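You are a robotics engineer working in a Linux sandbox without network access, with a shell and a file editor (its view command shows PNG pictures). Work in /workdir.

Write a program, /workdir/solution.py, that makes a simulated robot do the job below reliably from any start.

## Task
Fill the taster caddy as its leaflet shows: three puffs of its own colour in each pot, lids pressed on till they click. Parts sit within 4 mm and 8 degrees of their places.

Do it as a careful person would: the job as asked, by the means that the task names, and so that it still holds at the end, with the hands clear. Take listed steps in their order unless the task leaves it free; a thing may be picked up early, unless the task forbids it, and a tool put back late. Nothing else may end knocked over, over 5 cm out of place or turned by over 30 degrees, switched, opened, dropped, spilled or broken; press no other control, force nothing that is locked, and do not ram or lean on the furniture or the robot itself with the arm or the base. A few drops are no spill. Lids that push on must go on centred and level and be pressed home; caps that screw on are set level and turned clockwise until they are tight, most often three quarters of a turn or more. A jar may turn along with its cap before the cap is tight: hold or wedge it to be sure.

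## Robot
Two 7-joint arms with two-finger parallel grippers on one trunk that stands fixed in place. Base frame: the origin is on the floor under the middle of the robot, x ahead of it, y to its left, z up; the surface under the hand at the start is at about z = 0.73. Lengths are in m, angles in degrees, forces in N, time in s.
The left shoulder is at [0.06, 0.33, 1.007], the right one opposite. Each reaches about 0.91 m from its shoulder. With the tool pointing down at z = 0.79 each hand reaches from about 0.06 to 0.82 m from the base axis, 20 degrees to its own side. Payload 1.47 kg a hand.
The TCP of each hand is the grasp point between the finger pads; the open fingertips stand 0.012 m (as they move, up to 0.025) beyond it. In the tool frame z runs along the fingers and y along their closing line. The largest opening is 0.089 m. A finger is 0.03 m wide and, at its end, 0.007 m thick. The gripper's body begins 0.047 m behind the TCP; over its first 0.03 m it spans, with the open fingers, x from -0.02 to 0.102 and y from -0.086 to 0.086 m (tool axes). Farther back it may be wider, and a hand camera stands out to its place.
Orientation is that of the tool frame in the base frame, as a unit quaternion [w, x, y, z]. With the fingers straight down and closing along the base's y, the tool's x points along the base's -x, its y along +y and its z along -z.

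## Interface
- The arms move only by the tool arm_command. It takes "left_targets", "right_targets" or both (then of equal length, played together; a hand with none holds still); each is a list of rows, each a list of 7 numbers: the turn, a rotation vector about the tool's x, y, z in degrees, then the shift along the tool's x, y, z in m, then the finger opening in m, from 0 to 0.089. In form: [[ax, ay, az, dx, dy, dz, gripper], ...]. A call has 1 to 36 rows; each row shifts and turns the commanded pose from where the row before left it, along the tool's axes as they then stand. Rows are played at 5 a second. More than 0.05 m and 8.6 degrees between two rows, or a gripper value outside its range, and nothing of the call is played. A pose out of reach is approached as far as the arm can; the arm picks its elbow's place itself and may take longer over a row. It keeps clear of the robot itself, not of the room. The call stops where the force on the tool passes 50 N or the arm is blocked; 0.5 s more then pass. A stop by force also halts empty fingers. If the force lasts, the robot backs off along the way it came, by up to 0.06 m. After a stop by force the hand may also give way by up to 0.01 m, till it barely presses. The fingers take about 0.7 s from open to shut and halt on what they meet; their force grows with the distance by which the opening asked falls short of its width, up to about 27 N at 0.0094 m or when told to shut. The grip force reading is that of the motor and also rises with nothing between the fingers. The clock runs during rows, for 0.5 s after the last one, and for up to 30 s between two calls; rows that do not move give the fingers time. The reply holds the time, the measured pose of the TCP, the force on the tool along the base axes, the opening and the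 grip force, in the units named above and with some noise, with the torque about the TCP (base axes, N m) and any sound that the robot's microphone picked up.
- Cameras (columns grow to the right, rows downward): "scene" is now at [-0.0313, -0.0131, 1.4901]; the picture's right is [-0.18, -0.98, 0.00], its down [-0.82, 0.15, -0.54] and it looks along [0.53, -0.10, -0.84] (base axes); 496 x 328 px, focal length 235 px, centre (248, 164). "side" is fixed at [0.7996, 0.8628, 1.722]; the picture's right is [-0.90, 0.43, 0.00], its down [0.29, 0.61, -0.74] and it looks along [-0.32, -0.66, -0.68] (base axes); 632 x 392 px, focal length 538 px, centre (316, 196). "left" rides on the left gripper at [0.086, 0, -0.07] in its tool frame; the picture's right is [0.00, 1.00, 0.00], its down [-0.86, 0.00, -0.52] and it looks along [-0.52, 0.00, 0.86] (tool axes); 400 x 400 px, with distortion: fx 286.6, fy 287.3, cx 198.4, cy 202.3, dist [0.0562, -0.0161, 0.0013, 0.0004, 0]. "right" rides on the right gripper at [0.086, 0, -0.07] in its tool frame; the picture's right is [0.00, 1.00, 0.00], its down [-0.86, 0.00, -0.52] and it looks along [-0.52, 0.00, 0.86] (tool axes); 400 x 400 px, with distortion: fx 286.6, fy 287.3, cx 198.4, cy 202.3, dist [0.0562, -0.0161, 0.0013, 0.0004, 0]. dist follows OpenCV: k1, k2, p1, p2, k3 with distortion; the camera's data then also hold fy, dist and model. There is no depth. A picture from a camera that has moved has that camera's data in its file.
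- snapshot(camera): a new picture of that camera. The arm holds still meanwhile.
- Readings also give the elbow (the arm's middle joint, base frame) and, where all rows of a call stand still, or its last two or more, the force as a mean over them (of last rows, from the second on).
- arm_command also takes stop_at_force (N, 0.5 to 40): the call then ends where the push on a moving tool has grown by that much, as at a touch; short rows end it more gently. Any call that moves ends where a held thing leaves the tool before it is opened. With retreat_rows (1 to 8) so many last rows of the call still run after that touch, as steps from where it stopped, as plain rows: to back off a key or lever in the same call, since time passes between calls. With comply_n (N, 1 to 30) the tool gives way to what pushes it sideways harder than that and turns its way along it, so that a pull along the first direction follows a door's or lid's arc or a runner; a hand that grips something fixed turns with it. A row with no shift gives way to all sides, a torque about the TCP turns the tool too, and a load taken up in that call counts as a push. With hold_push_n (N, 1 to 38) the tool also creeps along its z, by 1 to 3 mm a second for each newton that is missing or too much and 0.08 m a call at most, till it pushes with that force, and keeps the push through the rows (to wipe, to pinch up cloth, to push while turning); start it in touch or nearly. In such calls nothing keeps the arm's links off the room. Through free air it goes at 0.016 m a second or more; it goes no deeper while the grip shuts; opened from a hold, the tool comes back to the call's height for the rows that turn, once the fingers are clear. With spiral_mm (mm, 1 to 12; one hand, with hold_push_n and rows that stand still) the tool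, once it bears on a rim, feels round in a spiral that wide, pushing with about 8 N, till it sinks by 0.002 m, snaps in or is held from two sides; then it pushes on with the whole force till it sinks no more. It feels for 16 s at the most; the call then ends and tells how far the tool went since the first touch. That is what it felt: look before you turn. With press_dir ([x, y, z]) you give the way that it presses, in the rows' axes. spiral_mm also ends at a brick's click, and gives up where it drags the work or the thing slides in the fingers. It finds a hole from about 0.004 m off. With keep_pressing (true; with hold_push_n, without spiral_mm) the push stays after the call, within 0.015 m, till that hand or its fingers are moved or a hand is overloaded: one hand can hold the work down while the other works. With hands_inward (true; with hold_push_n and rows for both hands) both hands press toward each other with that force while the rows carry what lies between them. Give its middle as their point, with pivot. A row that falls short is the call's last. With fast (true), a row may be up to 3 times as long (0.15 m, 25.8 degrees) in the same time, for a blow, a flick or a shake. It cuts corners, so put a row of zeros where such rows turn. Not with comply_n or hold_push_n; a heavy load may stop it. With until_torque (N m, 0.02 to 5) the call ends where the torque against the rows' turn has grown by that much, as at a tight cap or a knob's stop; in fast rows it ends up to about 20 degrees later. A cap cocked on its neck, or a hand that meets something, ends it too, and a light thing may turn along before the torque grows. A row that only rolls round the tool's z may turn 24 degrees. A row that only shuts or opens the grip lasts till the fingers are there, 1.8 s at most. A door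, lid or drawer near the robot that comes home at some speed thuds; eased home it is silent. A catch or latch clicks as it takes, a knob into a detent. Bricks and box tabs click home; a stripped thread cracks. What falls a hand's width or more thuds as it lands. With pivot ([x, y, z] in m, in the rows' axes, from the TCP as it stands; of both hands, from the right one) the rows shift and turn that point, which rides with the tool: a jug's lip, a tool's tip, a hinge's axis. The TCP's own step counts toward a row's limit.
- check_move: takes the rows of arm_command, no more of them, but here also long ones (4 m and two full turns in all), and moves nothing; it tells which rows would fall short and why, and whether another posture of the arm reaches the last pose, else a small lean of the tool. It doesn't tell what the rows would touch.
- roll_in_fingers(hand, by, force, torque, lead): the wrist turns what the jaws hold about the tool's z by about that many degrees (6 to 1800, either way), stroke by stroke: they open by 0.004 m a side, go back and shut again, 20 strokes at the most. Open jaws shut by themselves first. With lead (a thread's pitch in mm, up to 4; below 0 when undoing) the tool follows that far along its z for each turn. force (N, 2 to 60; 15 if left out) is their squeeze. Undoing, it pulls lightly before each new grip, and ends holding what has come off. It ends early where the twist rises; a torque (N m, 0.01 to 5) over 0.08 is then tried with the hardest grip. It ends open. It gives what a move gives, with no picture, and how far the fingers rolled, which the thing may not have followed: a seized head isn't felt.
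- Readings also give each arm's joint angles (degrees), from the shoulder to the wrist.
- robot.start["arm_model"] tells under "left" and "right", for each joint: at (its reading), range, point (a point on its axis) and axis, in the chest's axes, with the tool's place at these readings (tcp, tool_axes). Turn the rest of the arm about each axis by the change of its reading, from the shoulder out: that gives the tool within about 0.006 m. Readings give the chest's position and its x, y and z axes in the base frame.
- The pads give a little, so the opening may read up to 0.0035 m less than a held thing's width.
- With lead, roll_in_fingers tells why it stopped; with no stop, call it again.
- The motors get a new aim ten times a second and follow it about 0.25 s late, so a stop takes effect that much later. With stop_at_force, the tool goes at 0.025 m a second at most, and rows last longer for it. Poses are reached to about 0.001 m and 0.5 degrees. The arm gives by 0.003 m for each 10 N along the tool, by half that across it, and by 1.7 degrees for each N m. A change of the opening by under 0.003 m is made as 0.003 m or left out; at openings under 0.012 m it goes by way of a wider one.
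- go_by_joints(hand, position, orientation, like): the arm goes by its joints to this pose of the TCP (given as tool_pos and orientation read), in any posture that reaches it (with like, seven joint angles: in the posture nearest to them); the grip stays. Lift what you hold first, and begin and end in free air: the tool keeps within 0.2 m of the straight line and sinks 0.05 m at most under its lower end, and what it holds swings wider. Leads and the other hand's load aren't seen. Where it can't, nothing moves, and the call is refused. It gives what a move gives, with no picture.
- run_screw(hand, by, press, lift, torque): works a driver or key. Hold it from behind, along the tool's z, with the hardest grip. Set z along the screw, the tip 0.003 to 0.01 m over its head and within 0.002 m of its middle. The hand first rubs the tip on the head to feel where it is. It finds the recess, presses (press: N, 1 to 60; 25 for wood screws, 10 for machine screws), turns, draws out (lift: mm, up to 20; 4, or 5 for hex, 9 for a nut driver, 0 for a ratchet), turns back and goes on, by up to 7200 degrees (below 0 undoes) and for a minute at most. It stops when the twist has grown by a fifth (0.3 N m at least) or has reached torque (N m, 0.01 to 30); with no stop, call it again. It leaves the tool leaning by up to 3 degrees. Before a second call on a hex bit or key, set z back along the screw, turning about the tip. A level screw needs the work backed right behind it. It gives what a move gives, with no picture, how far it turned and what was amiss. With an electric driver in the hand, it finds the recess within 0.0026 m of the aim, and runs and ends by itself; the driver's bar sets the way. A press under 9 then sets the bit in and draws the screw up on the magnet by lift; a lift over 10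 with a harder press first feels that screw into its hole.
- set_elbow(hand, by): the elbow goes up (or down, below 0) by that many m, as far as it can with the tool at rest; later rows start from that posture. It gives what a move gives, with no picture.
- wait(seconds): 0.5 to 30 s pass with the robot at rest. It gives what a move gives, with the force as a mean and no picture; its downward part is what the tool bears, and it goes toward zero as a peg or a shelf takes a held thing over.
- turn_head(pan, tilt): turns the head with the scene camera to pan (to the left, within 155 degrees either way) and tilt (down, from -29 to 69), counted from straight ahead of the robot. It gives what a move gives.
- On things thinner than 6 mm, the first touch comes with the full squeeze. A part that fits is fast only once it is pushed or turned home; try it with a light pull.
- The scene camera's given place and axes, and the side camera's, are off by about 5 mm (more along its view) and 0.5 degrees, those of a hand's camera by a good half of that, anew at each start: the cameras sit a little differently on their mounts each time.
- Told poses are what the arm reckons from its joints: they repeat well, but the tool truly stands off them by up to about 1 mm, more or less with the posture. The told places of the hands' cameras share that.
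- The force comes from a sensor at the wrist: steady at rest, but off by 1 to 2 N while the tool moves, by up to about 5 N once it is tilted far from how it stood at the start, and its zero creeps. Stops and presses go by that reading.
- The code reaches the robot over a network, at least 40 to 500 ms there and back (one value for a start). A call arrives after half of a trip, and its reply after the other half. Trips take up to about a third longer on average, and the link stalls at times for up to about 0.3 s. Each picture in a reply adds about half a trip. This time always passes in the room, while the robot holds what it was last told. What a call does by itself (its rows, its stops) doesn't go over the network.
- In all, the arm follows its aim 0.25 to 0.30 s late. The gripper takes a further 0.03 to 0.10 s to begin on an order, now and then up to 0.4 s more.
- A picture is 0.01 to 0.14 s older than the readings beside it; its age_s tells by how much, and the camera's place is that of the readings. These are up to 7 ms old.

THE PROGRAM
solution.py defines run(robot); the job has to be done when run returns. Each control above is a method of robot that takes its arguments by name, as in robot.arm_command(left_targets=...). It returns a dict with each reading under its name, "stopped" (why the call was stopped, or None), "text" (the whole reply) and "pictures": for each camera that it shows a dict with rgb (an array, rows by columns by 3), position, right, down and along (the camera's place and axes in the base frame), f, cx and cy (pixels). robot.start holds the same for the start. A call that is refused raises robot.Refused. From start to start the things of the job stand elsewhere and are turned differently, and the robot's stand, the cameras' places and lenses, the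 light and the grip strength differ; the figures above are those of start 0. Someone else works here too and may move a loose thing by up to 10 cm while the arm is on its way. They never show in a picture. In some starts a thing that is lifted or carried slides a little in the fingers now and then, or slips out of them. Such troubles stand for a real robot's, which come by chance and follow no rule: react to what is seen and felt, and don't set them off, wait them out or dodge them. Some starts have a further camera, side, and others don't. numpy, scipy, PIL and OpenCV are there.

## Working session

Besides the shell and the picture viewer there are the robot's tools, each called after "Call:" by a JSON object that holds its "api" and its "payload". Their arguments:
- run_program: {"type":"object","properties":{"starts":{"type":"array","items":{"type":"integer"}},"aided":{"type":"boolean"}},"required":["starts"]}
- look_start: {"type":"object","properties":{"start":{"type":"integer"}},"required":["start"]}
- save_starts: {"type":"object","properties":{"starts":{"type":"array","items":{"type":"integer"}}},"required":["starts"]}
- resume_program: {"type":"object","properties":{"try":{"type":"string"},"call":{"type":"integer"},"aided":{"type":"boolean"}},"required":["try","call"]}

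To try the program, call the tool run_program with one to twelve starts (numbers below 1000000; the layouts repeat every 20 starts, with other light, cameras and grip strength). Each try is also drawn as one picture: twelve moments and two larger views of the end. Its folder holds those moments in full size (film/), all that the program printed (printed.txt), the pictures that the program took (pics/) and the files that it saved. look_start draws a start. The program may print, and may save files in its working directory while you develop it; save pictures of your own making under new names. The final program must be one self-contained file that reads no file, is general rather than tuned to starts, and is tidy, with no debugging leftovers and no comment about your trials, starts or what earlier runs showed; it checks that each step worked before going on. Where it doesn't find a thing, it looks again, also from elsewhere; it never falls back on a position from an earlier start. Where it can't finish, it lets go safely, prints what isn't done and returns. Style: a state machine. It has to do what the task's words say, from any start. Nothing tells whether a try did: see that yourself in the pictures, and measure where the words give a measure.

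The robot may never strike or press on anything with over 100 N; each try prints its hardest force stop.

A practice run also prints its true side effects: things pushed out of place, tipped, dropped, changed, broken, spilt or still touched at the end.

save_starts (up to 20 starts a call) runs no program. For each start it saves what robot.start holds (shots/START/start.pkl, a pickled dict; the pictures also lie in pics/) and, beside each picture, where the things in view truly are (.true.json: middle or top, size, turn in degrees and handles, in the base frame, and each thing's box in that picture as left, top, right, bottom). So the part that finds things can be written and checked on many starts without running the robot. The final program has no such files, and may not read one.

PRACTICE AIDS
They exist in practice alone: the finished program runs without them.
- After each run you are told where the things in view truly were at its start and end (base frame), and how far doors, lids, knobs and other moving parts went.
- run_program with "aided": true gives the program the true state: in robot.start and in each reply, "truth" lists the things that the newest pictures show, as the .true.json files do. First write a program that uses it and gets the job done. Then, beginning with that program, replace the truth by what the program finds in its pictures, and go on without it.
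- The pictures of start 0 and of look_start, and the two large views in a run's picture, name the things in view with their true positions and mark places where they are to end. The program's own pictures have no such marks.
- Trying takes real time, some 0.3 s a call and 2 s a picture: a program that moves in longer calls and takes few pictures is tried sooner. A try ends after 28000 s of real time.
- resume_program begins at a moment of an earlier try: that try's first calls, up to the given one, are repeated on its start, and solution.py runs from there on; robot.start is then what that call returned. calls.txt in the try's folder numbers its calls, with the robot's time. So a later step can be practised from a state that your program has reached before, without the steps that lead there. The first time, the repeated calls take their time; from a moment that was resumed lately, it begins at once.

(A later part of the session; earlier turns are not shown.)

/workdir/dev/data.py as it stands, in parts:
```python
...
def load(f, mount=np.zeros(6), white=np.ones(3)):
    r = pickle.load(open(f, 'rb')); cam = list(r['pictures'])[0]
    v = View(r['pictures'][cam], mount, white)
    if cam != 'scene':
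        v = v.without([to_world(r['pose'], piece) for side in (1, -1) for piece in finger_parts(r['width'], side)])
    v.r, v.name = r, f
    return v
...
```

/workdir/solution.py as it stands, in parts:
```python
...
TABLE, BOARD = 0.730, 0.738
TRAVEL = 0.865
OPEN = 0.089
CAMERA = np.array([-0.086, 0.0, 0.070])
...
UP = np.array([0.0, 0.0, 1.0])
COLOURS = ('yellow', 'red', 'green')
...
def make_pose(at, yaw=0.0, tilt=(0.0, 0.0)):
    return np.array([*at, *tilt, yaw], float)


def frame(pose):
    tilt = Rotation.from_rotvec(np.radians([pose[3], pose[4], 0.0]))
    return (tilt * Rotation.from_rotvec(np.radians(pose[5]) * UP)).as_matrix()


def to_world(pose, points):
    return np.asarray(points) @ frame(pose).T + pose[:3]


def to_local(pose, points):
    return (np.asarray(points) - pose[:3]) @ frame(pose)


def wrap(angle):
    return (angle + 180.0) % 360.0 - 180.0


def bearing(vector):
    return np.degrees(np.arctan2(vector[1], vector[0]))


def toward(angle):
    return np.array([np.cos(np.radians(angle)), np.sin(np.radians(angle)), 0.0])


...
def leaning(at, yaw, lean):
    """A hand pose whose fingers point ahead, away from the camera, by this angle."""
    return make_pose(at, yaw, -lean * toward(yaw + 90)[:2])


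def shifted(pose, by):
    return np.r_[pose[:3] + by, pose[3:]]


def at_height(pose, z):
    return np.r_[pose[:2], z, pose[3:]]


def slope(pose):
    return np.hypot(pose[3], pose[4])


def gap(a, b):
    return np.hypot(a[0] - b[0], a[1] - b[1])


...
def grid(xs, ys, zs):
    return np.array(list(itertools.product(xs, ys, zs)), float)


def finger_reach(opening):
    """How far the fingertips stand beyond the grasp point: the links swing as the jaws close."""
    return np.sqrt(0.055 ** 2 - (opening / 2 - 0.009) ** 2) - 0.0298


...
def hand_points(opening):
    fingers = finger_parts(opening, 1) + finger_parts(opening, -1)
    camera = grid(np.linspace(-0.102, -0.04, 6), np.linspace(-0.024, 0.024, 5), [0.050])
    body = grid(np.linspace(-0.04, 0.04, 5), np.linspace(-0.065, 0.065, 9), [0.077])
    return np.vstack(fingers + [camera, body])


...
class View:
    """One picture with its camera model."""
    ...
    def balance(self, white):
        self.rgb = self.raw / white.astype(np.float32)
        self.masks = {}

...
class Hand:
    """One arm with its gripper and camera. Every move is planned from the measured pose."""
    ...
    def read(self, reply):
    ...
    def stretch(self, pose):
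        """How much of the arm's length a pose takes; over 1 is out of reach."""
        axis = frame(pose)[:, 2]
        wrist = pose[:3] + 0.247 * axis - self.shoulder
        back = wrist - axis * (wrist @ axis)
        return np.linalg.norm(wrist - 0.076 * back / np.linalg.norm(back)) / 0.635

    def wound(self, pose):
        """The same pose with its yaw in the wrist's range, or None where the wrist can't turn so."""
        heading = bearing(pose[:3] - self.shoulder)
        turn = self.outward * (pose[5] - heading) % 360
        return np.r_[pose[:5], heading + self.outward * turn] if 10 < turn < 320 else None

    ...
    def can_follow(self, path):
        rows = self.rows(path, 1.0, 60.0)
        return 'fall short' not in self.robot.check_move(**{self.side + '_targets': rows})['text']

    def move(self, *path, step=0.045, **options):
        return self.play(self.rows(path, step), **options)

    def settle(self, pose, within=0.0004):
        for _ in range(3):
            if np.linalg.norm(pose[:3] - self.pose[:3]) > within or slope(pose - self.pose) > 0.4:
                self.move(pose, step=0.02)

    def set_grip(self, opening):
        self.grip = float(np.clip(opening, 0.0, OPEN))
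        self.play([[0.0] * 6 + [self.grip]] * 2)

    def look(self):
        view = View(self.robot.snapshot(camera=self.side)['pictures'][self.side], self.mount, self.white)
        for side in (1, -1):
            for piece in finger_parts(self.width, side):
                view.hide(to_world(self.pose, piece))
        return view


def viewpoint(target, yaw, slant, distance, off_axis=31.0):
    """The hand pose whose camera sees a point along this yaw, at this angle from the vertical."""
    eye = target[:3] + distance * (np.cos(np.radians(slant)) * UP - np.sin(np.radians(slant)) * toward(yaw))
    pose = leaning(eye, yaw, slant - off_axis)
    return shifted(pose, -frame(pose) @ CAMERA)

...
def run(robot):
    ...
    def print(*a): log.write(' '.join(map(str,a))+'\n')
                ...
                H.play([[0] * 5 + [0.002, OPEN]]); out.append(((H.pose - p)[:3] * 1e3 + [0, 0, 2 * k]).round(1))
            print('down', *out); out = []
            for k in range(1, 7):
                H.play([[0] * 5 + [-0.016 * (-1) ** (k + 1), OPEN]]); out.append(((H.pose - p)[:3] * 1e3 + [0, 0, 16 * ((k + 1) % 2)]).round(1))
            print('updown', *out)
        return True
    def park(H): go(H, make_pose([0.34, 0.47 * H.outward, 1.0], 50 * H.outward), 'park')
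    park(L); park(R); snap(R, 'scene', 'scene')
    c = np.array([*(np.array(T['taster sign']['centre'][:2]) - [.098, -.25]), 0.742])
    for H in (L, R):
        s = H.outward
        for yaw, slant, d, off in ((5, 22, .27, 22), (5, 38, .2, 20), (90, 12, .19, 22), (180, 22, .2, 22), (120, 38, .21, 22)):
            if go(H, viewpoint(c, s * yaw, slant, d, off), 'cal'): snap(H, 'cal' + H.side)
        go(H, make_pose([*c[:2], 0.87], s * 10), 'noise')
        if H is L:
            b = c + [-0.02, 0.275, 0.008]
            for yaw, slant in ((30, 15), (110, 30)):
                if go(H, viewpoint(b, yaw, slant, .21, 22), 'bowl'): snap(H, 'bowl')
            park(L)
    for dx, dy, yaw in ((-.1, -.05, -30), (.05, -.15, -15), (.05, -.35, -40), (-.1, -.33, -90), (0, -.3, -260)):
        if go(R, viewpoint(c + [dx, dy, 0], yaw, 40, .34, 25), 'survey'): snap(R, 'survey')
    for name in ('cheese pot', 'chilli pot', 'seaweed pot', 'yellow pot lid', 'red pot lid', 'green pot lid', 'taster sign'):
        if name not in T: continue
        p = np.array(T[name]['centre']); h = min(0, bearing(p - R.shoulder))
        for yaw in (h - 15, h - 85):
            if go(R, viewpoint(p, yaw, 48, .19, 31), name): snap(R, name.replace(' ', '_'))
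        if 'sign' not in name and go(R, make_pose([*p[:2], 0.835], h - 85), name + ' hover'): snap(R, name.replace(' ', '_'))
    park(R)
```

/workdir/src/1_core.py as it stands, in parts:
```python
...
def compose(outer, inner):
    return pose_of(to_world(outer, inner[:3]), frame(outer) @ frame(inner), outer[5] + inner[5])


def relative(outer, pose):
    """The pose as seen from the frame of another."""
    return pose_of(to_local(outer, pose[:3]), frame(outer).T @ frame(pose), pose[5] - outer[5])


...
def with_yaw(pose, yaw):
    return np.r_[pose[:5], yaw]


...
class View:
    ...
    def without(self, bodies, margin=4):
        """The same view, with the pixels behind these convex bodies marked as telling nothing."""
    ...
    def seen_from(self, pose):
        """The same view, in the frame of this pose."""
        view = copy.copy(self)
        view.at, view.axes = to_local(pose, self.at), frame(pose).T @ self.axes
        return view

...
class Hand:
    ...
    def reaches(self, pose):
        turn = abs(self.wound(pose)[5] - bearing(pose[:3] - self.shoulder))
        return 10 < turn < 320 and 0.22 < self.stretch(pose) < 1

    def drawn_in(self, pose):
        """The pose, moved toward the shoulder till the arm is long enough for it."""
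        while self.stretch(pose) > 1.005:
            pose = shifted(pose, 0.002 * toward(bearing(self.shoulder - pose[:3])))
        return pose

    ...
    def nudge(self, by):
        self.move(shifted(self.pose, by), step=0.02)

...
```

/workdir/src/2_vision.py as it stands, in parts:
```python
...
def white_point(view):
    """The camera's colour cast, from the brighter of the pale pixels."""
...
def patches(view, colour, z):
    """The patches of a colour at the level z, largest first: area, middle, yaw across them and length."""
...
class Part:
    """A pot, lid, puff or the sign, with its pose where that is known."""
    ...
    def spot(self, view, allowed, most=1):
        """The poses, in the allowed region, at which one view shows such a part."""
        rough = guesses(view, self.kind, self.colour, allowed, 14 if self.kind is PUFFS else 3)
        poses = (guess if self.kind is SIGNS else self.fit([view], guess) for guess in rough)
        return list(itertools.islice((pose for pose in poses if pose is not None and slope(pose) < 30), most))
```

```bash
cd /workdir; cat > src/3_plan.py <<'E'


# ---------------------------------------------------------------- the bench

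BOARD_SIZE = ((-0.1835, 0.146), (-0.429, 0.42))
WORKSPACE = ((-0.245, 0.19), (-0.53, 0.48))
SLOT = 0.056
PUFF_CIRCLE = 0.0105


def tube(at, inner, outer, top):
    """An upright tube on the bench, as a function that gives the distances of points from it."""
    def distance(points):
        radius = np.hypot(points[:, 0] - at[0], points[:, 1] - at[1])
        return np.maximum(np.maximum(inner - radius, radius - outer), points[:, 2] - top)
    return distance


def block(pose, xs, ys, top):
    """An upright block on the bench, in the same form."""
    axes = frame(make_pose(pose[:3], pose[5]))

    def distance(points):
        x, y, _ = ((points - pose[:3]) @ axes).T
        return np.max([xs[0] - x, x - xs[1], ys[0] - y, y - ys[1], points[:, 2] - top], 0)
    return distance


def solid_of(part):
    points, at = part.points(), part.pose
    if part.kind is SIGNS:
        x, y, _ = to_local(make_pose(at[:3], at[5]), points).T
        return block(at, (x.min() - 0.002, x.max() + 0.002), (y.min(), y.max()), points[:, 2].max())
    hollow = part.kind is POTS and slope(at) < 5
    return tube(at, 0.0238 if hollow else -1, np.hypot(*(points - at[:3])[:, :2].T).max(), points[:, 2].max())


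def clearance(points, solids):
    return min(solid(points).min() for solid in solids)


def grips(kind):
    """The ways to hold a kind of part, the plainest first, as poses of the hand in the part's frame."""
    pitches = (0,) if kind is PUFFS else (0, 6, -6, 12, -12, 18, -18, 24, -24)
    yaws = (-90, 90) if kind is SIGNS else (0,)
    offsets = (PUFF_CIRCLE, -PUFF_CIRCLE) if kind is PUFFS else (0,)
    for pitch, yaw, offset in itertools.product(pitches, yaws, offsets):
        pose = leaning(kind.half * UP, yaw, pitch)
        yield shifted(pose, frame(pose) @ [offset, 0, finger_reach(kind.width) - kind.depth])


def hand_for(pose, hold):
    """The hand pose that brings a part to a pose, given how it sits in the hand."""
    return compose(pose, relative(hold, np.zeros(6)))


class Bench:
    """What is known of the things on the bench, and the moves that they leave room for."""

    def __init__(self):
        self.board = self.caddy = self.bowl = self.holder = None
        self.pots = {colour: Part(POTS, colour) for colour in COLOURS}
        self.puffs = [Part(PUFFS, colour) for colour in COLOURS for _ in range(3)]
        self.lids = [Part(LIDS, colour) for colour in COLOURS]
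        self.sign = Part(SIGNS, 'red')
        self.parts = [*self.pots.values(), *self.puffs, *self.lids, self.sign]

    def known(self, without=None):
        return [part for part in self.parts if part.pose is not None and part is not without]

    def filling(self, colour):
        return [puff for puff in self.puffs if puff.placed and puff.colour == colour]

    def move_caddy(self, pose):
        for part in self.known():
            if part.placed:
                part.pose = compose(pose, relative(self.caddy, part.pose))
        self.caddy = pose

    def within(self, points, size):
        return block(self.board, *size, np.inf)(points) < 0

    def floor(self, points):
        """The height of what the bench offers to stand on under each point."""
        height = np.where(block(self.board, *BOARD_SIZE, np.inf)(points) < 0.003, BOARD, TABLE)
        raised = block(self.caddy, CADDY_SIZE[:2], (-CADDY_SIZE[2], CADDY_SIZE[2]), np.inf)(points) < 0
        if self.bowl is not None:
            raised |= tube(self.bowl, -1, 0.095, np.inf)(points) < 0
        return np.where(raised, CADDY_FLOOR, height)

    def solids(self, without=None):
        (near, far, half), wall = CADDY_SIZE, CADDY_FLOOR + 0.015
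        found = [block(self.board, (0.165, 1), (-0.28, 0.28), 0.96), block(self.board, (0.03, 1), (-1, -0.49), 0.85),
                 block(self.caddy, (near, near + 0.003), (-half, half), wall),
                 block(self.caddy, (far - 0.003, far), (-half, half), wall),
                 block(self.caddy, (near, far), (half - 0.003, half), wall),
                 block(self.caddy, (near, far), (-half, 0.003 - half), wall),
                 block(self.caddy, (SLOT - 0.006, SLOT + 0.006), (-0.04, 0.04), wall + 0.001)]
        found += [tube(to_world(self.caddy, [0, y, 0]), 0.025, 0.028, CADDY_FLOOR + 0.01) for y in WELLS.values()]
        if self.bowl is not None:
            found += [tube(self.bowl, inner, 0.118, top) for inner, top in ((0.087, 0.752), (0.094, 0.764), (0.102, 0.777))]
        if self.holder is not None:
            found.append(block(self.holder, (-0.015, 0.015), (-0.047, 0.047), BOARD + 0.013))
        return found + [solid_of(part) for part in self.known(without)]

    def seat(self, part):
        """Where a pot, a lid or the sign is to end."""
        if part.kind is LIDS:
            return make_pose(self.pots[part.colour].pose[:3] + 0.017 * UP, self.caddy[5])
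        offset = [0, WELLS[part.colour], 0.0177] if part.kind is POTS else [SLOT, 0, 0.0347]
        return make_pose(to_world(self.caddy, offset), self.caddy[5])

    def is_seated(self, part):
        seat = self.seat(part)
        return (gap(part.pose, seat) < (0.002 if part.kind is LIDS else 0.0033) and abs(part.pose[2] - seat[2]) < 0.003
                and slope(part.pose) < 5 and (part.kind is not SIGNS or abs(wrap(2 * (part.pose[5] - seat[5]))) < 10))

    def stances_in_pot(self, hand, part, hold):
        """Hand poses, in the middle of the pot, that hold a puff just over the roomiest corner of the triangle."""
        pot, others = self.pots[part.colour].pose, self.filling(part.colour)
        corner = max(self.caddy[5] + np.array([180, 60, -60]), key=lambda way: min(
            [0.015] + [gap(other.pose, pot[:3] + PUFF_CIRCLE * toward(way)) for other in others]))
        level = max([pot[2] + 0.001] + [other.pose[2] + PUFFS.half + 0.0015 for other in others])
        for lean in (0, 3, 6, 9):
            tips = with_yaw(leaning([*pot[:2], level], bearing(pot[:3] - hand.shoulder), lean), corner - bearing(hold))
            yield shifted(tips, frame(tips)[:, 2] * finger_reach(PUFFS.width) + 0.02 * np.sin(np.radians(lean)) * UP)

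    def best_stance(self, hand, poses, opening, solids, plenty=0.012):
        """Of these hand poses the one that leaves most room and is easiest to reach, and that room."""
        points, best = hand_points(opening), (-np.inf, -np.inf, None)
        for pose in map(hand.wound, poses):
            if hand.reaches(pose) and hand.reaches(shifted(pose, 0.03 * UP)):
                room = min(clearance(to_world(pose, points), solids), plenty)
                turn = abs(pose[5] - bearing(pose[:3] - hand.shoulder))
                worth = room - 1e-5 * abs(turn - 70) - 1e-4 * slope(pose) - 0.05 * max(hand.stretch(pose) - 0.96, 0)
                best = max(best, (worth, room, pose), key=lambda option: option[0])
        return best[1:]

    def stance_to_place(self, hand, part, hold):
        if part.kind is PUFFS:
            return self.best_stance(hand, self.stances_in_pot(hand, part, hold), part.kind.release, self.solids(part), 0.0)
        seat = self.seat(part)
        yaws = (0,) if part.kind is SIGNS else range(0, 360, 10)
        poses = (hand_for(with_yaw(seat, seat[5] + yaw), hold) for yaw in yaws)
        return self.best_stance(hand, poses, part.kind.release, self.solids(part), 0.008)

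    def off_floor(self, pose, kind):
        """The grasp pose, drawn back as far as the fingertips need to miss the floor; None if too little is left."""
        tips = to_world(pose, [[x, y * (kind.width / 2 + thick), -finger_reach(kind.width)]
                               for x in (-0.015, 0, 0.015) for y in (-1, 1) for thick in (0, 0.011)])
        back = max(0.0, (self.floor(tips) + 0.0015 - tips[:, 2]).max())
        return shifted(pose, back * frame(pose)[:, 2]) if back < 0.4 * kind.depth else None

    def plan_grasp(self, hands, part):
        """A hand and its pose that take the part with room to spare and can bring it to its place."""
        solids, best = self.solids(part), (0.0, None, None)
        yaws = (part.pose[5],) if part.kind is SIGNS else range(0, 360, 10)
        for grip, hand in itertools.product(grips(part.kind), hands):
            poses = (self.off_floor(compose(with_yaw(part.pose, yaw), grip), part.kind) for yaw in yaws)
            room, pose = self.best_stance(hand, (p for p in poses if p is not None), part.kind.width + 0.013, solids)
            if room > best[0] and self.stance_to_place(hand, part, relative(grip, np.zeros(6)))[0] > -0.001:
                best = (room, hand, pose)
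            if best[0] > 0.003:
                break
        return best[1:]

    def outlooks(self, hand, part):
        """Hand poses with a free sight of the part, the nearest first."""
        solids, points, found = self.solids(part), hand_points(hand.width), []
        slant, distance = (35, 0.175) if part.kind is PUFFS else (48, 0.2)
        for yaw in part.pose[5] + np.arange(0, 360, 15) if part.kind is SIGNS else range(0, 360, 15):
            pose = hand.wound(viewpoint(part.pose, yaw, slant, distance))
            facing = part.kind is not SIGNS or abs(toward(yaw) @ frame(part.pose)[:, 0]) > 0.75
            if facing and hand.reaches(pose) and clearance(to_world(pose, points), solids) > 0.012:
                sight = np.linspace(part.pose[:3] + part.kind.half * UP, to_world(pose, CAMERA), 40)[6:]
                found.append((abs(pose[5] - hand.pose[5]) + 400 * (clearance(sight, solids) < 0.008), pose))
        return [pose for _, pose in sorted(found, key=lambda option: option[0])]

    def route(self, hand, goal, load=None):
        """Up, across and down to the goal, as low as the things on the way allow."""
        points = hand_points(hand.width)
        if load is not None:
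            points = np.vstack([points, to_local(hand.pose, load.points())])
        lowest = TRAVEL if load is None else 0.79 - points[:, 2].min()
        solids = self.solids(load)
        for level in np.arange(lowest, 1.03, 0.008):
            ends = [hand.drawn_in(at_height(pose, max(pose[2], level))) for pose in (hand.pose, goal)]
            count = 2 + int(gap(*ends) / 0.01 + abs(ends[1][5] - ends[0][5]) / 6)
            if clearance(np.vstack([to_world(pose, points) for pose in np.linspace(*ends, count)]), solids) > 0.008:
                break
        return [*ends, goal]
E
cat > src/4_job.py <<'E'


# ---------------------------------------------------------------- the job

class State(Enum):
    FIND_CADDY = auto()
    CALIBRATE = auto()
    SURVEY = auto()
    CHOOSE = auto()
    LOCATE = auto()
    SEARCH = auto()
    GRASP = auto()
    CARRY = auto()
    INSERT = auto()
    CHECK = auto()
    PRESS = auto()
    RECOVER = auto()
    DONE = auto()
    GIVEN_UP = auto()


class Setback(Exception):
    """A step that didn't go as planned."""


class Job:
    """The state machine: each state is the method of the same name, and returns the next state."""

    TRIES = 8

    def __init__(self, robot):
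        self.robot, self.bench = robot, Bench()
        self.hands = [Hand(robot, 'right'), Hand(robot, 'left')]
        self.hand = self.hands[0]
        self.part = self.hold = self.stance = None
        self.views, self.setbacks = [], 0

    def run(self):
        state = State.FIND_CADDY
        while state not in (State.DONE, State.GIVEN_UP):
            try:
                state = getattr(self, state.name.lower())()
            except (Setback, self.robot.Refused) as setback:
                self.setbacks += 1
                print(f'{state.name}, {self.part or "the caddy"}: {setback}')
                state = State.RECOVER if self.setbacks < 2 * self.TRIES else State.GIVEN_UP
        self.finish()

    # ---- moving

    def follow(self, path, step=0.045):
        """Moves along a path, and minds the held part on the way."""
        for _ in range(3):
            stopped = self.hand.move(*path, step=step)
            self.mind_hold()
            if not stopped:
                return
            if 'left the tool' not in stopped:
                raise Setback('the hand met something')

    def mind_hold(self):
        if self.hold is not None:
            self.part.pose = compose(self.hand.pose, self.hold)
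            if self.hand.width < self.hand.grip + 0.0008:
                self.hold = None
                raise Setback('it slipped out of the fingers')

    def route(self, goal):
        goal = self.hand.wound(goal)
        if self.bench.caddy is None:
            return [at_height(pose, max(pose[2], 1.0)) for pose in (self.hand.pose, goal)] + [goal]
        return self.bench.route(self.hand, goal, None if self.hold is None else self.part)

    def go(self, goal):
        """Takes the working hand to a pose over the things on the way; tells whether the arm can do that."""
        path = self.route(goal)
        if not self.hand.can_follow(path):
            return False
        self.follow(path)
        return True

    def park(self):
        self.follow(self.route(make_pose([0.34, 0.47 * self.hand.outward, 1.0], 50 * self.hand.outward)))

    def use(self, hand):
        if hand is not self.hand:
            self.park()
            self.hand = hand

    def nearest(self, *places):
        """The hands, the better one for these places first."""
        return sorted(self.hands, key=lambda hand: max(gap(hand.shoulder, at) for at in places) - 0.15 * (hand is self.hand))

    def rise(self, by):
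        self.follow([self.hand.drawn_in(shifted(self.hand.pose, by * UP))], step=0.02)

    # ---- looking

    def unhidden(self, view, subject=None):
        """The view without what other parts hide of the subject."""
        limit = np.inf if subject is None else np.linalg.norm(subject.pose[:3] - view.at)
        return view.without([part.points() for part in self.bench.known(subject)
                             if np.linalg.norm(part.pose[:3] - view.at) < limit], margin=2)

    def fit_caddy(self, views, guess):
        fit = Fit(CADDY, [self.unhidden(view) for view in views], guess, TURNED)
        return fit.pose if fit.support.min() > 0.55 and fit.count.min() >= 20 else None

    def spot_caddy(self, view, features):
        """The best fit of the caddy to a purple patch of its size, or None."""
        fits = [Fit(features, [view], make_pose([*(middle - 0.012 * toward(way))[:2], CADDY_FLOOR], way), TURNED, 0.016)
                for area, middle, yaw, length in patches(view, 'purple', CADDY_FLOOR + 0.01)
                if 0.018 < area < 0.042 and 0.2 < length < 0.29 for way in (yaw, yaw + 180)]
        return max(fits, key=lambda fit: fit.count[0], default=None)

    def notice(self, view):
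        """Takes from a view the places of things that are not known yet."""
        bench = self.bench
        for area, middle, _, _ in patches(view, 'pink', BOARD + 0.03)[:bench.bowl is None]:
            fit = Fit(RIM, [view], make_pose([*middle[:2], BOARD]), FLAT, 0.03)
            if area > 0.025 and fit.support[0] > 0.3:
                bench.bowl = fit.pose
        for part in bench.parts:
            if part.pose is None:
                def allowed(centres):
                    room = [np.hypot(*(centres - other.pose[:3])[:, :2].T) - 0.8 * (other.kind.radius + part.kind.radius)
                            for other in bench.known() if other.colour == part.colour and other.kind is not SIGNS
                            and not (other.placed and part.kind is LIDS)]
                    near = np.linalg.norm(centres - view.at, axis=1) < (0.32 if part.kind is PUFFS else 0.46)
                    return bench.within(centres, WORKSPACE) & near & (np.min(room + [np.ones(len(centres))], 0) > 0)
                part.pose = next(iter(part.spot(view, allowed)), None)
                if part.kind is SIGNS and part.pose is not None:
                    bench.holder = part.pose

    def scan(self, missing, near, distance, most):
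        """Looks from one place after another, the likeliest first, while something is missing."""
        cells = to_world(self.bench.board, grid(*(np.arange(*span, 0.03) for span in WORKSPACE), [0.0]))
        chance = np.ones(len(cells)) if near is None else np.exp(-np.hypot(*(cells - near[:3])[:, :2].T) / 0.1)
        options, sights = [], []
        for target in to_world(self.bench.board, grid((-0.15, -0.03, 0.09), np.arange(-0.42, 0.43, 0.105), [0.0])):
            hand = min(self.hands, key=lambda hand: gap(hand.shoulder, target))
            for turn in (20, 80, 140, 260):
                pose = viewpoint(target, bearing(target - hand.shoulder) + hand.outward * turn, 40, distance, 25)
                ahead, aside, up = (to_local(pose, cells) - CAMERA).T
                if hand.reaches(pose) and clearance(to_world(pose, hand_points(OPEN)), self.bench.solids()) > 0.02:
                    options.append((hand, pose))
                    sights.append((0.15 * -up < ahead) & (ahead < -0.85 * up) & (np.abs(aside) < -0.48 * up))
        sights = np.array(sights)
        for _ in range(most):
            if not missing():
                return
            effort = [(1 if hand is self.hand else 3) + abs(hand.wound(pose)[5] - hand.pose[5]) / 400 for hand, pose in options]
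            best = np.argmax(sights @ chance / effort)
            self.use(options[best][0])
            if self.go(options[best][1]):
                self.notice(self.hand.look())
                chance[sights[best]] *= 0.1
            sights[best] = False

    def measure(self, part):
        """Fits the part's pose to close views from two sides; tells whether it is still where it was thought to be."""
        self.use(self.nearest(part.pose)[0])
        self.views, yaws, pose = [], [], part.pose
        for outlook in self.bench.outlooks(self.hand, part):
            if all(abs(wrap(outlook[5] - yaw)) > 55 for yaw in yaws) and self.go(outlook):
                yaws.append(outlook[5])
                view = self.unhidden(self.hand.look(), part)
                fitted = part.fit(self.views + [view], pose)
                if fitted is not None:
                    self.views, pose = self.views + [view], fitted
                if len(self.views) == 2 or len(yaws) - len(self.views) == 2:
                    break
        if self.views:
            part.pose = pose
        return len(self.views) == 2 or len(self.views) == len(yaws) > 0

    def look_in_pot(self, colour):
        """The poses of the puffs in a pot, seen from above."""
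        pot = self.bench.pots[colour]
        for turn in (0, -40, 40, -80, 80):
            pose = viewpoint(pot.pose, self.hand.pose[5] + turn, 14, 0.16, 12)
            if self.hand.reaches(pose) and self.go(pose):
                return puffs_in(self.hand.look(), pot)
        raise Setback('no view into the pot')

    # ---- states

    def find_caddy(self):
        """Clears the view and looks round for the caddy with the head camera."""
        for self.hand in self.hands:
            self.park()
        for pan, tilt in ((0, 57), (-25, 55), (25, 55), (0, 40), (0, 68)):
            self.robot.turn_head(pan=pan, tilt=tilt)
            view = View(self.robot.snapshot(camera='scene')['pictures']['scene'])
            view.balance(white_point(view))
            fit = self.spot_caddy(view, CADDY)
            if fit is not None:
                self.bench.board = self.bench.caddy = with_yaw(fit.pose, wrap(2 * fit.pose[5]) / 2)
                return State.CALIBRATE
        raise Setback('it is not in sight')

    def calibrate(self):
        """Learns each hand camera's colour cast and its place on the hand from the dots in the wells."""
        for hand in self.hands[::-1]:
            self.use(hand)
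            views, pose = [], self.bench.caddy
            for yaw, *where in ((5, 22, 0.27, 22), (5, 38, 0.2, 20), (90, 12, 0.19, 22), (180, 22, 0.2, 22), (120, 38, 0.21, 22)):
                if self.go(viewpoint(pose, hand.outward * yaw, *where)):
                    views.append(hand.look())
                    if len(views) == 1:
                        hand.white = white_point(views[0])
                        views[0].balance(hand.white)
                        pose = getattr(self.spot_caddy(views[0], DOTS), 'pose', pose)
            fit = Fit(DOTS, views, pose, [0.02, 0.02, 0.0007, 0.1, 0.1, 5], 0.01, remount=True)
            if len(views) < 3 or fit.support.min() < 0.6:
                raise Setback('the dots in the wells were not seen clearly')
            hand.mount = fit.mount
            self.bench.board = self.bench.caddy = make_pose([*fit.pose[:2], CADDY_FLOOR], fit.pose[5])
        return State.SURVEY

    def survey(self):
        """Finds the bowl and all parts."""
        bench = self.bench
        self.scan(lambda: bench.bowl is None or any(p.pose is None for p in bench.parts if p.kind is not PUFFS), None, 0.33, 24)
        self.scan(lambda: any(puff.pose is None for puff in bench.puffs), bench.bowl, 0.23, 5)
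        return State.CHOOSE

    def choose(self):
        """Takes up the next part in the leaflet's order."""
        self.part, self.setbacks = next((part for part in self.bench.parts if not part.placed), None), 0
        return State.DONE if self.part is None else State.LOCATE

    def locate(self):
        """Measures where the part is now."""
        part = self.part
        if part.pose is None:
            return State.SEARCH
        if not self.measure(part):
            self.setbacks += 1
            return State.SEARCH
        if part.kind is PUFFS or not self.bench.is_seated(part):
            return State.GRASP
        if part.kind is LIDS:
            return State.PRESS
        part.placed = True
        return State.CHOOSE

    def search(self):
        """Looks for a part that is not where it was."""
        part, near = self.part, self.part.pose
        part.pose = None
        if self.setbacks < self.TRIES:
            self.scan(lambda: part.pose is None, near, 0.23 if part.kind is PUFFS else 0.3, 30)
        return State.GIVEN_UP if part.pose is None else State.LOCATE

    def grasp(self):
        """Looks once more from just above, then goes down and grips."""
        part, kind = self.part, self.part.kind
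        hand, grasp = self.bench.plan_grasp(self.nearest(part.pose, self.bench.caddy), part)
        if hand is None:
            raise Setback('no way to grip it')
        self.use(hand)
        hand.set_grip(kind.width + 0.013 if kind is not PUFFS else 0.03)
        if not self.go(hand.drawn_in(shifted(grasp, (kind.depth + 0.035) * UP))):
            raise Setback('the arm does not get there')
        if kind is not SIGNS:
            fitted = part.fit(self.views + [self.unhidden(hand.look(), part)], part.pose)
            if fitted is None:
                raise Setback('it is no longer there')
            grasp, part.pose = shifted(grasp, fitted[:3] - part.pose[:3]), fitted
        hand.settle(shifted(grasp, (kind.depth + 0.006) * UP))
        if hand.feel(grasp, step=0.002, force=4) > 0.002:
            raise Setback('the fingers met something')
        hand.settle(grasp)
        hand.set_grip(kind.ask)
        if not kind.ask + 0.0008 < hand.width < kind.width + 0.004:
            raise Setback('it is not between the fingers')
        self.hold = relative(hand.pose, part.pose)
        self.hold[1] = 0.0
        if kind is not SIGNS:
            self.hold[5] = 0.0
        self.rise(0.025)
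        return State.CARRY

    def carry(self):
        """Brings the part over its place and sees how both truly stand."""
        bench, hand, part = self.bench, self.hand, self.part
        for _ in range(3):
            room, stance = bench.stance_to_place(hand, part, self.hold)
            if stance is None or not self.go(hand.drawn_in(shifted(stance, (part.kind.entry + 0.014) * UP))):
                raise Setback('the arm does not get to its place')
            view = hand.look()
            if part.kind in (POTS, LIDS):
                hold = part.fit([view.seen_from(hand.pose)], self.hold, (0.004, 0.0003, 0.004, 1, 4, 0.05))
                if hold is None:
                    raise Setback('it is not seen in the fingers')
                self.hold = hold
                self.mind_hold()
            if part.kind in (POTS, SIGNS):
                caddy = self.fit_caddy([view], bench.caddy)
                if caddy is None:
                    raise Setback('the caddy is not where it was')
                bench.move_caddy(caddy)
            else:
                pot = bench.pots[part.colour]
                fitted = pot.fit([self.unhidden(view, pot)], pot.pose, FLAT)
                if fitted is None:
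                    raise Setback('the pot is not where it was')
                pot.pose = fitted
            room, self.stance = bench.stance_to_place(hand, part, self.hold)
            if self.stance is not None and gap(self.stance, stance) < 0.004 and abs(self.stance[5] - stance[5]) < 15:
                return State.INSERT
        raise Setback('its place does not keep still')

    def insert(self):
        """Lowers the part gently into its place, feeling round if it catches, and lets go."""
        hand, kind = self.hand, self.part.kind
        step = 0.002 if kind is SIGNS else 0.001
        offsets = [(0, 0), (1, 0), (-1, 0), (0, 1), (0, -1), (2, 0), (-2, 0), (3, 0), (-3, 0)]
        for ahead, aside in offsets:
            goal = shifted(self.stance, step * ahead * toward(self.stance[5]) + 0.001 * aside * toward(self.stance[5] + 90))
            hand.settle(shifted(goal, (kind.entry + 0.003) * UP))
            hand.feel(goal if kind is PUFFS else shifted(goal, -0.002 * UP))
            self.mind_hold()
            if hand.pose[2] < goal[2] + (0.008 if kind is PUFFS else 0.003):
                self.hold = None
                hand.set_grip(kind.release)
                self.rise(kind.depth + 0.024)
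                return State.CHECK
            self.rise(0.004)
        raise Setback('it does not go into its place')

    def check(self):
        """Sees whether the part has arrived."""
        part = self.part
        if part.kind is not PUFFS:
            part.pose = self.bench.seat(part)
            return State.LOCATE
        self.look_in_pot(part.colour)
        part.pose = make_pose([*part.pose[:2], self.bench.pots[part.colour].pose[2] - 0.006])
        part.placed = True
        return State.CHOOSE

    def press(self):
        """Presses the lid in its middle, harder step by step, till it clicks."""
        lid = self.part
        pose = make_pose(self.bench.seat(lid)[:3] + (LIDS.half + finger_reach(0.016)) * UP)
        self.use(next((hand for hand in self.nearest(pose) if hand.stretch(pose) < 0.97), self.nearest(pose)[0]))
        hand = self.hand
        hand.set_grip(0.016)
        room, pose = self.bench.best_stance(hand, [with_yaw(pose, yaw) for yaw in range(0, 360, 10)], 0.016, self.bench.solids(lid))
        if pose is None or not self.go(shifted(pose, 0.012 * UP)):
            raise Setback('the arm does not get there')
        hand.settle(shifted(pose, 0.006 * UP))
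        idle, hand.heard, pushed = hand.force, '', np.zeros(3)
        hand.feel(shifted(pose, -0.004 * UP))
        while 'snap' not in hand.heard and hand.force[2] - idle[2] < 40 and pushed[2] > -0.03:
            by = np.r_[0.00025 * (hand.force - idle)[:2], -0.0025]
            hand.nudge(by)
            pushed += by
        hand.nudge(0.012 * UP - pushed)
        if 'snap' not in hand.heard:
            raise Setback('no click')
        lid.pose, lid.placed = shifted(self.bench.seat(lid), -0.002 * UP), True
        return State.CHOOSE

    def recover(self):
        """Gets the hand free after a setback and starts the step anew."""
        if self.part is None:
            return State.FIND_CADDY if self.setbacks < 3 else State.GIVEN_UP
        if self.hold is not None:
            return State.CARRY if self.setbacks < 3 else State.GIVEN_UP
        self.hand.set_grip(max(self.hand.grip, self.part.kind.release))
        self.rise(0.04)
        if self.part.pose is not None:
            self.part.pose = make_pose([*self.part.pose[:2], BOARD + self.part.kind.half], self.part.pose[5])
        return State.LOCATE if self.setbacks < self.TRIES else State.GIVEN_UP

    def finish(self):
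        self.hold = None
        self.park()
        left = [str(part) for part in self.bench.parts if not part.placed]
        print('Not in place: ' + ', '.join(left) if left else 'The caddy is filled.')


def puffs_in(view, pot):
    return []


def run(robot):
    Job(robot).run()
E
cat > dev/hook.py <<'E'


# ---- development hook
import pickle as _pickle, builtins as _b, traceback as _tb, time as _time
np.set_printoptions(suppress=True, linewidth=200)
_NAMES = {('pot', 'yellow'): 'cheese pot', ('pot', 'red'): 'chilli pot', ('pot', 'green'): 'seaweed pot',
          ('puff', 'yellow'): 'cheese puff', ('puff', 'red'): 'chilli puff', ('puff', 'green'): 'seaweed puff',
          ('lid', 'yellow'): 'yellow pot lid', ('lid', 'red'): 'red pot lid', ('lid', 'green'): 'green pot lid', ('sign', 'red'): 'taster sign'}
class _Spy:
    def __init__(s, robot):
        s._r = robot; s.start = robot.start; s.Refused = robot.Refused; s.calls = 0; s.job = None; s.state = ''; s.truth = []; s.clock = 0
        s.log = open('log.txt', 'w', buffering=1); s.shots = open('shots.pkl', 'wb'); s.n = 0; s.seen = {}
    def say(s, *a): s.log.write(f'[{s.calls} {s.clock:.0f}s] ' + ' '.join(map(str, a)) + '\n')
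    def __getattr__(s, name):
        f = getattr(s._r, name)
        def call(**k):
            s.calls += 1
            r = f(**k); s.clock = r.get('clock', s.clock)
            if r.get('heard'): s.say('   heard', r['heard'])
            if r.get('stopped') and 'as much as was asked' not in r['stopped']: s.say('   stopped', r['stopped'][:70], 'w', s.job.hand.width)
            if name == 'check_move' and 'fall short' in r['text']: s.say('   check', r['text'][:260].replace('\n', ' '))
            if name == 'snapshot':
                t = r.get('truth') or []; t = t['things'] if isinstance(t, dict) else t
                s.truth = t; j = s.job; h = j.hand; s.n += 1
                for a in t:
                    if 'puff' not in a['name']:
                        o = s.seen.get(a['name'])
                        if o and np.linalg.norm(np.subtract(o, a['centre'])) > 0.004 and not (j.part and _NAMES[j.part.kind.name, j.part.colour] == a['name'] and (j.hold is not None or s.state in ('LOCATE', 'CHECK') and s.after_insert)):
                            s.say('   MOVED', a['name'], o, '->', a['centre'], 'tilt', a['tilt'])
                        s.seen[a['name']] = a['centre']
                _pickle.dump(dict(n=s.n, call=s.calls, cam=k['camera'], pictures=r['pictures'], truth=t, pose=h.pose, width=h.width, side=h.side, mount=h.mount, white=h.white, state=s.state,
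                                  part=j.part and j.bench.parts.index(j.part), hold=j.hold, poses=[(p.pose, p.placed) for p in j.bench.parts], caddy=j.bench.caddy, bowl=j.bench.bowl), s.shots); s.shots.flush()
            return r
        return call
    after_insert = False
    def error(s, part):
        if part is None or part.pose is None: return ''
        c = [a for a in s.truth if a['name'] == _NAMES[part.kind.name, part.colour]]
        if not c: return f'at {part.pose.round(3)}'
        a = min(c, key=lambda a: np.linalg.norm(part.pose[:3] - a['centre']))
        return f"at {part.pose[:3].round(4)} err {((part.pose[:3] - a['centre']) * 1e3).round(1)} tilt {slope(part.pose):.0f}/{a['tilt']}"
def run(robot):
    spy = _Spy(robot); job = spy.job = Job(spy)
    def say(*a):
        spy.say('!!', *a); _b.print(*a)
    globals()['print'] = say; globals()['LOG'] = spy.say
    def wrap_state(name):
        f = getattr(job, name)
        def g():
            spy.state = name.upper(); r = f()
            if name == 'insert': spy.after_insert = True
            if name in ('choose', 'grasp'): spy.after_insert = False
            extra = ''
            if name in ('locate', 'carry', 'check', 'search'): extra = spy.error(job.part)
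            if name == 'carry' and job.part.kind in (LIDS, PUFFS): extra += ' | pot ' + spy.error(job.bench.pots[job.part.colour])
            if name in ('grasp', 'carry') and job.hold is not None: extra += f' {job.hand.side} hand {job.hand.pose[3:].round()} w {job.hand.width} hold {(job.hold[:3] * 1e3).round(1)} {job.hold[3:].round(1)}'
            if name == 'survey': extra = ' '.join(str(p) for p in job.bench.parts if p.pose is None) + f' bowl {job.bench.bowl is not None} pics {spy.n}'
            if name != 'choose': spy.say(name, job.part or '', '->', r.name, f'#{spy.n}', extra)
            return r
        setattr(job, name, g)
    for st in State:
        if hasattr(job, st.name.lower()): wrap_state(st.name.lower())
    feel = Hand.feel
    def feel2(h, pose, **k):
        r = feel(h, pose, **k); spy.say('   feel', ((h.pose - pose)[:3] * 1e3).round(1), 'f', h.force); return r
    Hand.feel = feel2
    try: job.run()
    except Exception:
        spy.say(_tb.format_exc()); _b.print('CRASH', _tb.format_exc()[-300:])
    spy.say('end', spy.n, 'pictures')
E
cat > build.sh <<'E'
#!/bin/sh
cd /workdir
if [ "$1" = final ]; then cat src/*.py > solution.py; else cat src/*.py dev/hook.py > solution.py; fi
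python3 -c "import ast;ast.parse(open('solution.py').read())" && wc -l solution.py
E
chmod +x build.sh; ./build.sh
```

```text
1305 solution.py
```

Call:
{"api": "run_program", "payload": {"starts": [0,3], "aided": true}}

```text
start 0: the program ran to its end; ended at 464 s after 318 calls; force stops 0; side effects: none; picture: runs/010_start0/film.png
truly, at the start (base frame, m): cheese pot middle [0.376, -0.424, 0.753], turned 148.0 degrees; cheese puff middle [0.44, 0.357, 0.75], turned 48.0 degrees; cheese puff middle [0.399, 0.305, 0.75], turned -173.0 degrees; cheese puff middle [0.467, 0.319, 0.75], turned 59.0 degrees; chilli pot middle [0.591, -0.352, 0.756], turned 142.0 degrees; chilli puff middle [0.431, 0.292, 0.75], turned 155.0 degrees; chilli puff middle [0.414, 0.247, 0.75], turned 119.0 degrees; chilli puff middle [0.472, 0.275, 0.75], turned -62.0 degrees; seaweed pot middle [0.383, -0.345, 0.756], turned -90.0 degrees; seaweed puff middle [0.501, 0.344, 0.75], turned 173.0 degrees; seaweed puff middle [0.521, 0.285, 0.75], turned 153.0 degrees; seaweed puff middle [0.48, 0.233, 0.75], turned -161.0 degrees; taster sign middle [0.574, -0.23, 0.773], turned -90.0 degrees; yellow pot lid middle [0.31, -0.02, 0.743], turned -166.0 degrees; red pot lid middle [0.473, -0.192, 0.743], turned 165.0 degrees; green pot lid middle [0.466, -0.354, 0.743], turned -45.0 degrees
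truly, at the end (base frame, m): cheese pot middle [0.476, 0.096, 0.76], turned -143.0 degrees; cheese puff middle [0.44, 0.357, 0.75], turned 48.0 degrees; cheese puff middle [0.399, 0.305, 0.75], turned -173.0 degrees; cheese puff middle [0.467, 0.319, 0.75], turned 59.0 degrees; chilli pot middle [0.475, 0.021, 0.76], turned -160.0 degrees; chilli puff middle [0.431, 0.292, 0.75], turned 155.0 degrees; chilli puff middle [0.414, 0.247, 0.75], turned 119.0 degrees; chilli puff middle [0.472, 0.275, 0.75], turned -62.0 degrees; seaweed pot middle [0.475, -0.055, 0.76], turned -59.0 degrees; seaweed puff middle [0.501, 0.344, 0.75], turned 173.0 degrees; seaweed puff middle [0.521, 0.285, 0.75], turned 153.0 degrees; seaweed puff middle [0.48, 0.233, 0.75], turned -161.0 degrees; taster sign middle [0.574, -0.23, 0.773], turned -90.0 degrees; yellow pot lid middle [0.31, -0.02, 0.743], turned -166.0 degrees; red pot lid middle [0.473, -0.192, 0.743], turned 165.0 degrees; green pot lid middle [0.466, -0.354, 0.743], turned -45.0 degrees
GRASP, the red pot: it is no longer there
Not in place: a yellow puff, a yellow puff, a yellow puff, a red puff, a red puff, a red puff, a green puff, a green puff, a green puff, the yellow lid, the red lid, the green lid, the sign

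start 3: the program ran to its end; ended at 546 s after 417 calls; force stops 0; side effects: taster puff cheese2 broken; taster puff cheese2 is still touched; taster pot cheese is still touched; picture: runs/010_start3/film.png
truly, at the start (base frame, m): cheese pot middle [0.303, -0.138, 0.756], turned 70.0 degrees; cheese puff middle [0.44, 0.457, 0.75], turned 48.0 degrees; cheese puff middle [0.399, 0.405, 0.75], turned -173.0 degrees; cheese puff middle [0.467, 0.419, 0.75], turned 59.0 degrees; chilli pot middle [0.596, -0.208, 0.756], turned 99.0 degrees; chilli puff middle [0.431, 0.392, 0.75], turned 155.0 degrees; chilli puff middle [0.414, 0.347, 0.75], turned 119.0 degrees; chilli puff middle [0.472, 0.375, 0.75], turned -62.0 degrees; seaweed pot middle [0.401, -0.195, 0.756], turned 93.0 degrees; seaweed puff middle [0.501, 0.444, 0.75], turned 173.0 degrees; seaweed puff middle [0.522, 0.385, 0.75], turned 153.0 degrees; seaweed puff middle [0.48, 0.333, 0.75], turned -161.0 degrees; taster sign middle [0.574, -0.13, 0.773], turned -90.0 degrees; yellow pot lid middle [0.424, -0.083, 0.743], turned -11.0 degrees; red pot lid middle [0.52, -0.145, 0.743], turned -174.0 degrees; green pot lid middle [0.483, -0.245, 0.743], turned -90.0 degrees
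truly, at the end (base frame, m): cheese pot middle [0.339, 0.47, 0.971], turned 132.0 degrees; cheese puff middle [0.44, 0.457, 0.75], turned 48.0 degrees; cheese puff middle [0.399, 0.405, 0.75], turned -173.0 degrees; cheese puff middle [0.331, 0.462, 0.974], turned 65.0 degrees; chilli pot middle [0.474, 0.12, 0.76], turned 159.0 degrees; chilli puff middle [0.431, 0.392, 0.75], turned 155.0 degrees; chilli puff middle [0.414, 0.347, 0.75], turned 119.0 degrees; chilli puff middle [0.472, 0.375, 0.75], turned -62.0 degrees; seaweed pot middle [0.475, 0.045, 0.76], turned 104.0 degrees; seaweed puff middle [0.501, 0.444, 0.75], turned 173.0 degrees; seaweed puff middle [0.522, 0.385, 0.75], turned 153.0 degrees; seaweed puff middle [0.48, 0.333, 0.75], turned -161.0 degrees; taster sign middle [0.574, -0.13, 0.773], turned -90.0 degrees; yellow pot lid middle [0.424, -0.083, 0.743], turned -11.0 degrees; red pot lid middle [0.52, -0.145, 0.743], turned -174.0 degrees; green pot lid middle [0.483, -0.245, 0.743], turned -90.0 degrees
GRASP, a yellow puff: it is not between the fingers
GRASP, a yellow puff: it is no longer there
GRASP, a yellow puff: it is not between the fingers
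GRASP, a yellow puff: it is no longer there
GRASP, a yellow puff: it is not between the fingers
Not in place: a yellow puff, a yellow puff, a red puff, a red puff, a red puff, a green puff, a green puff, a green puff, the yellow lid, the red lid, the green lid, the sign
```

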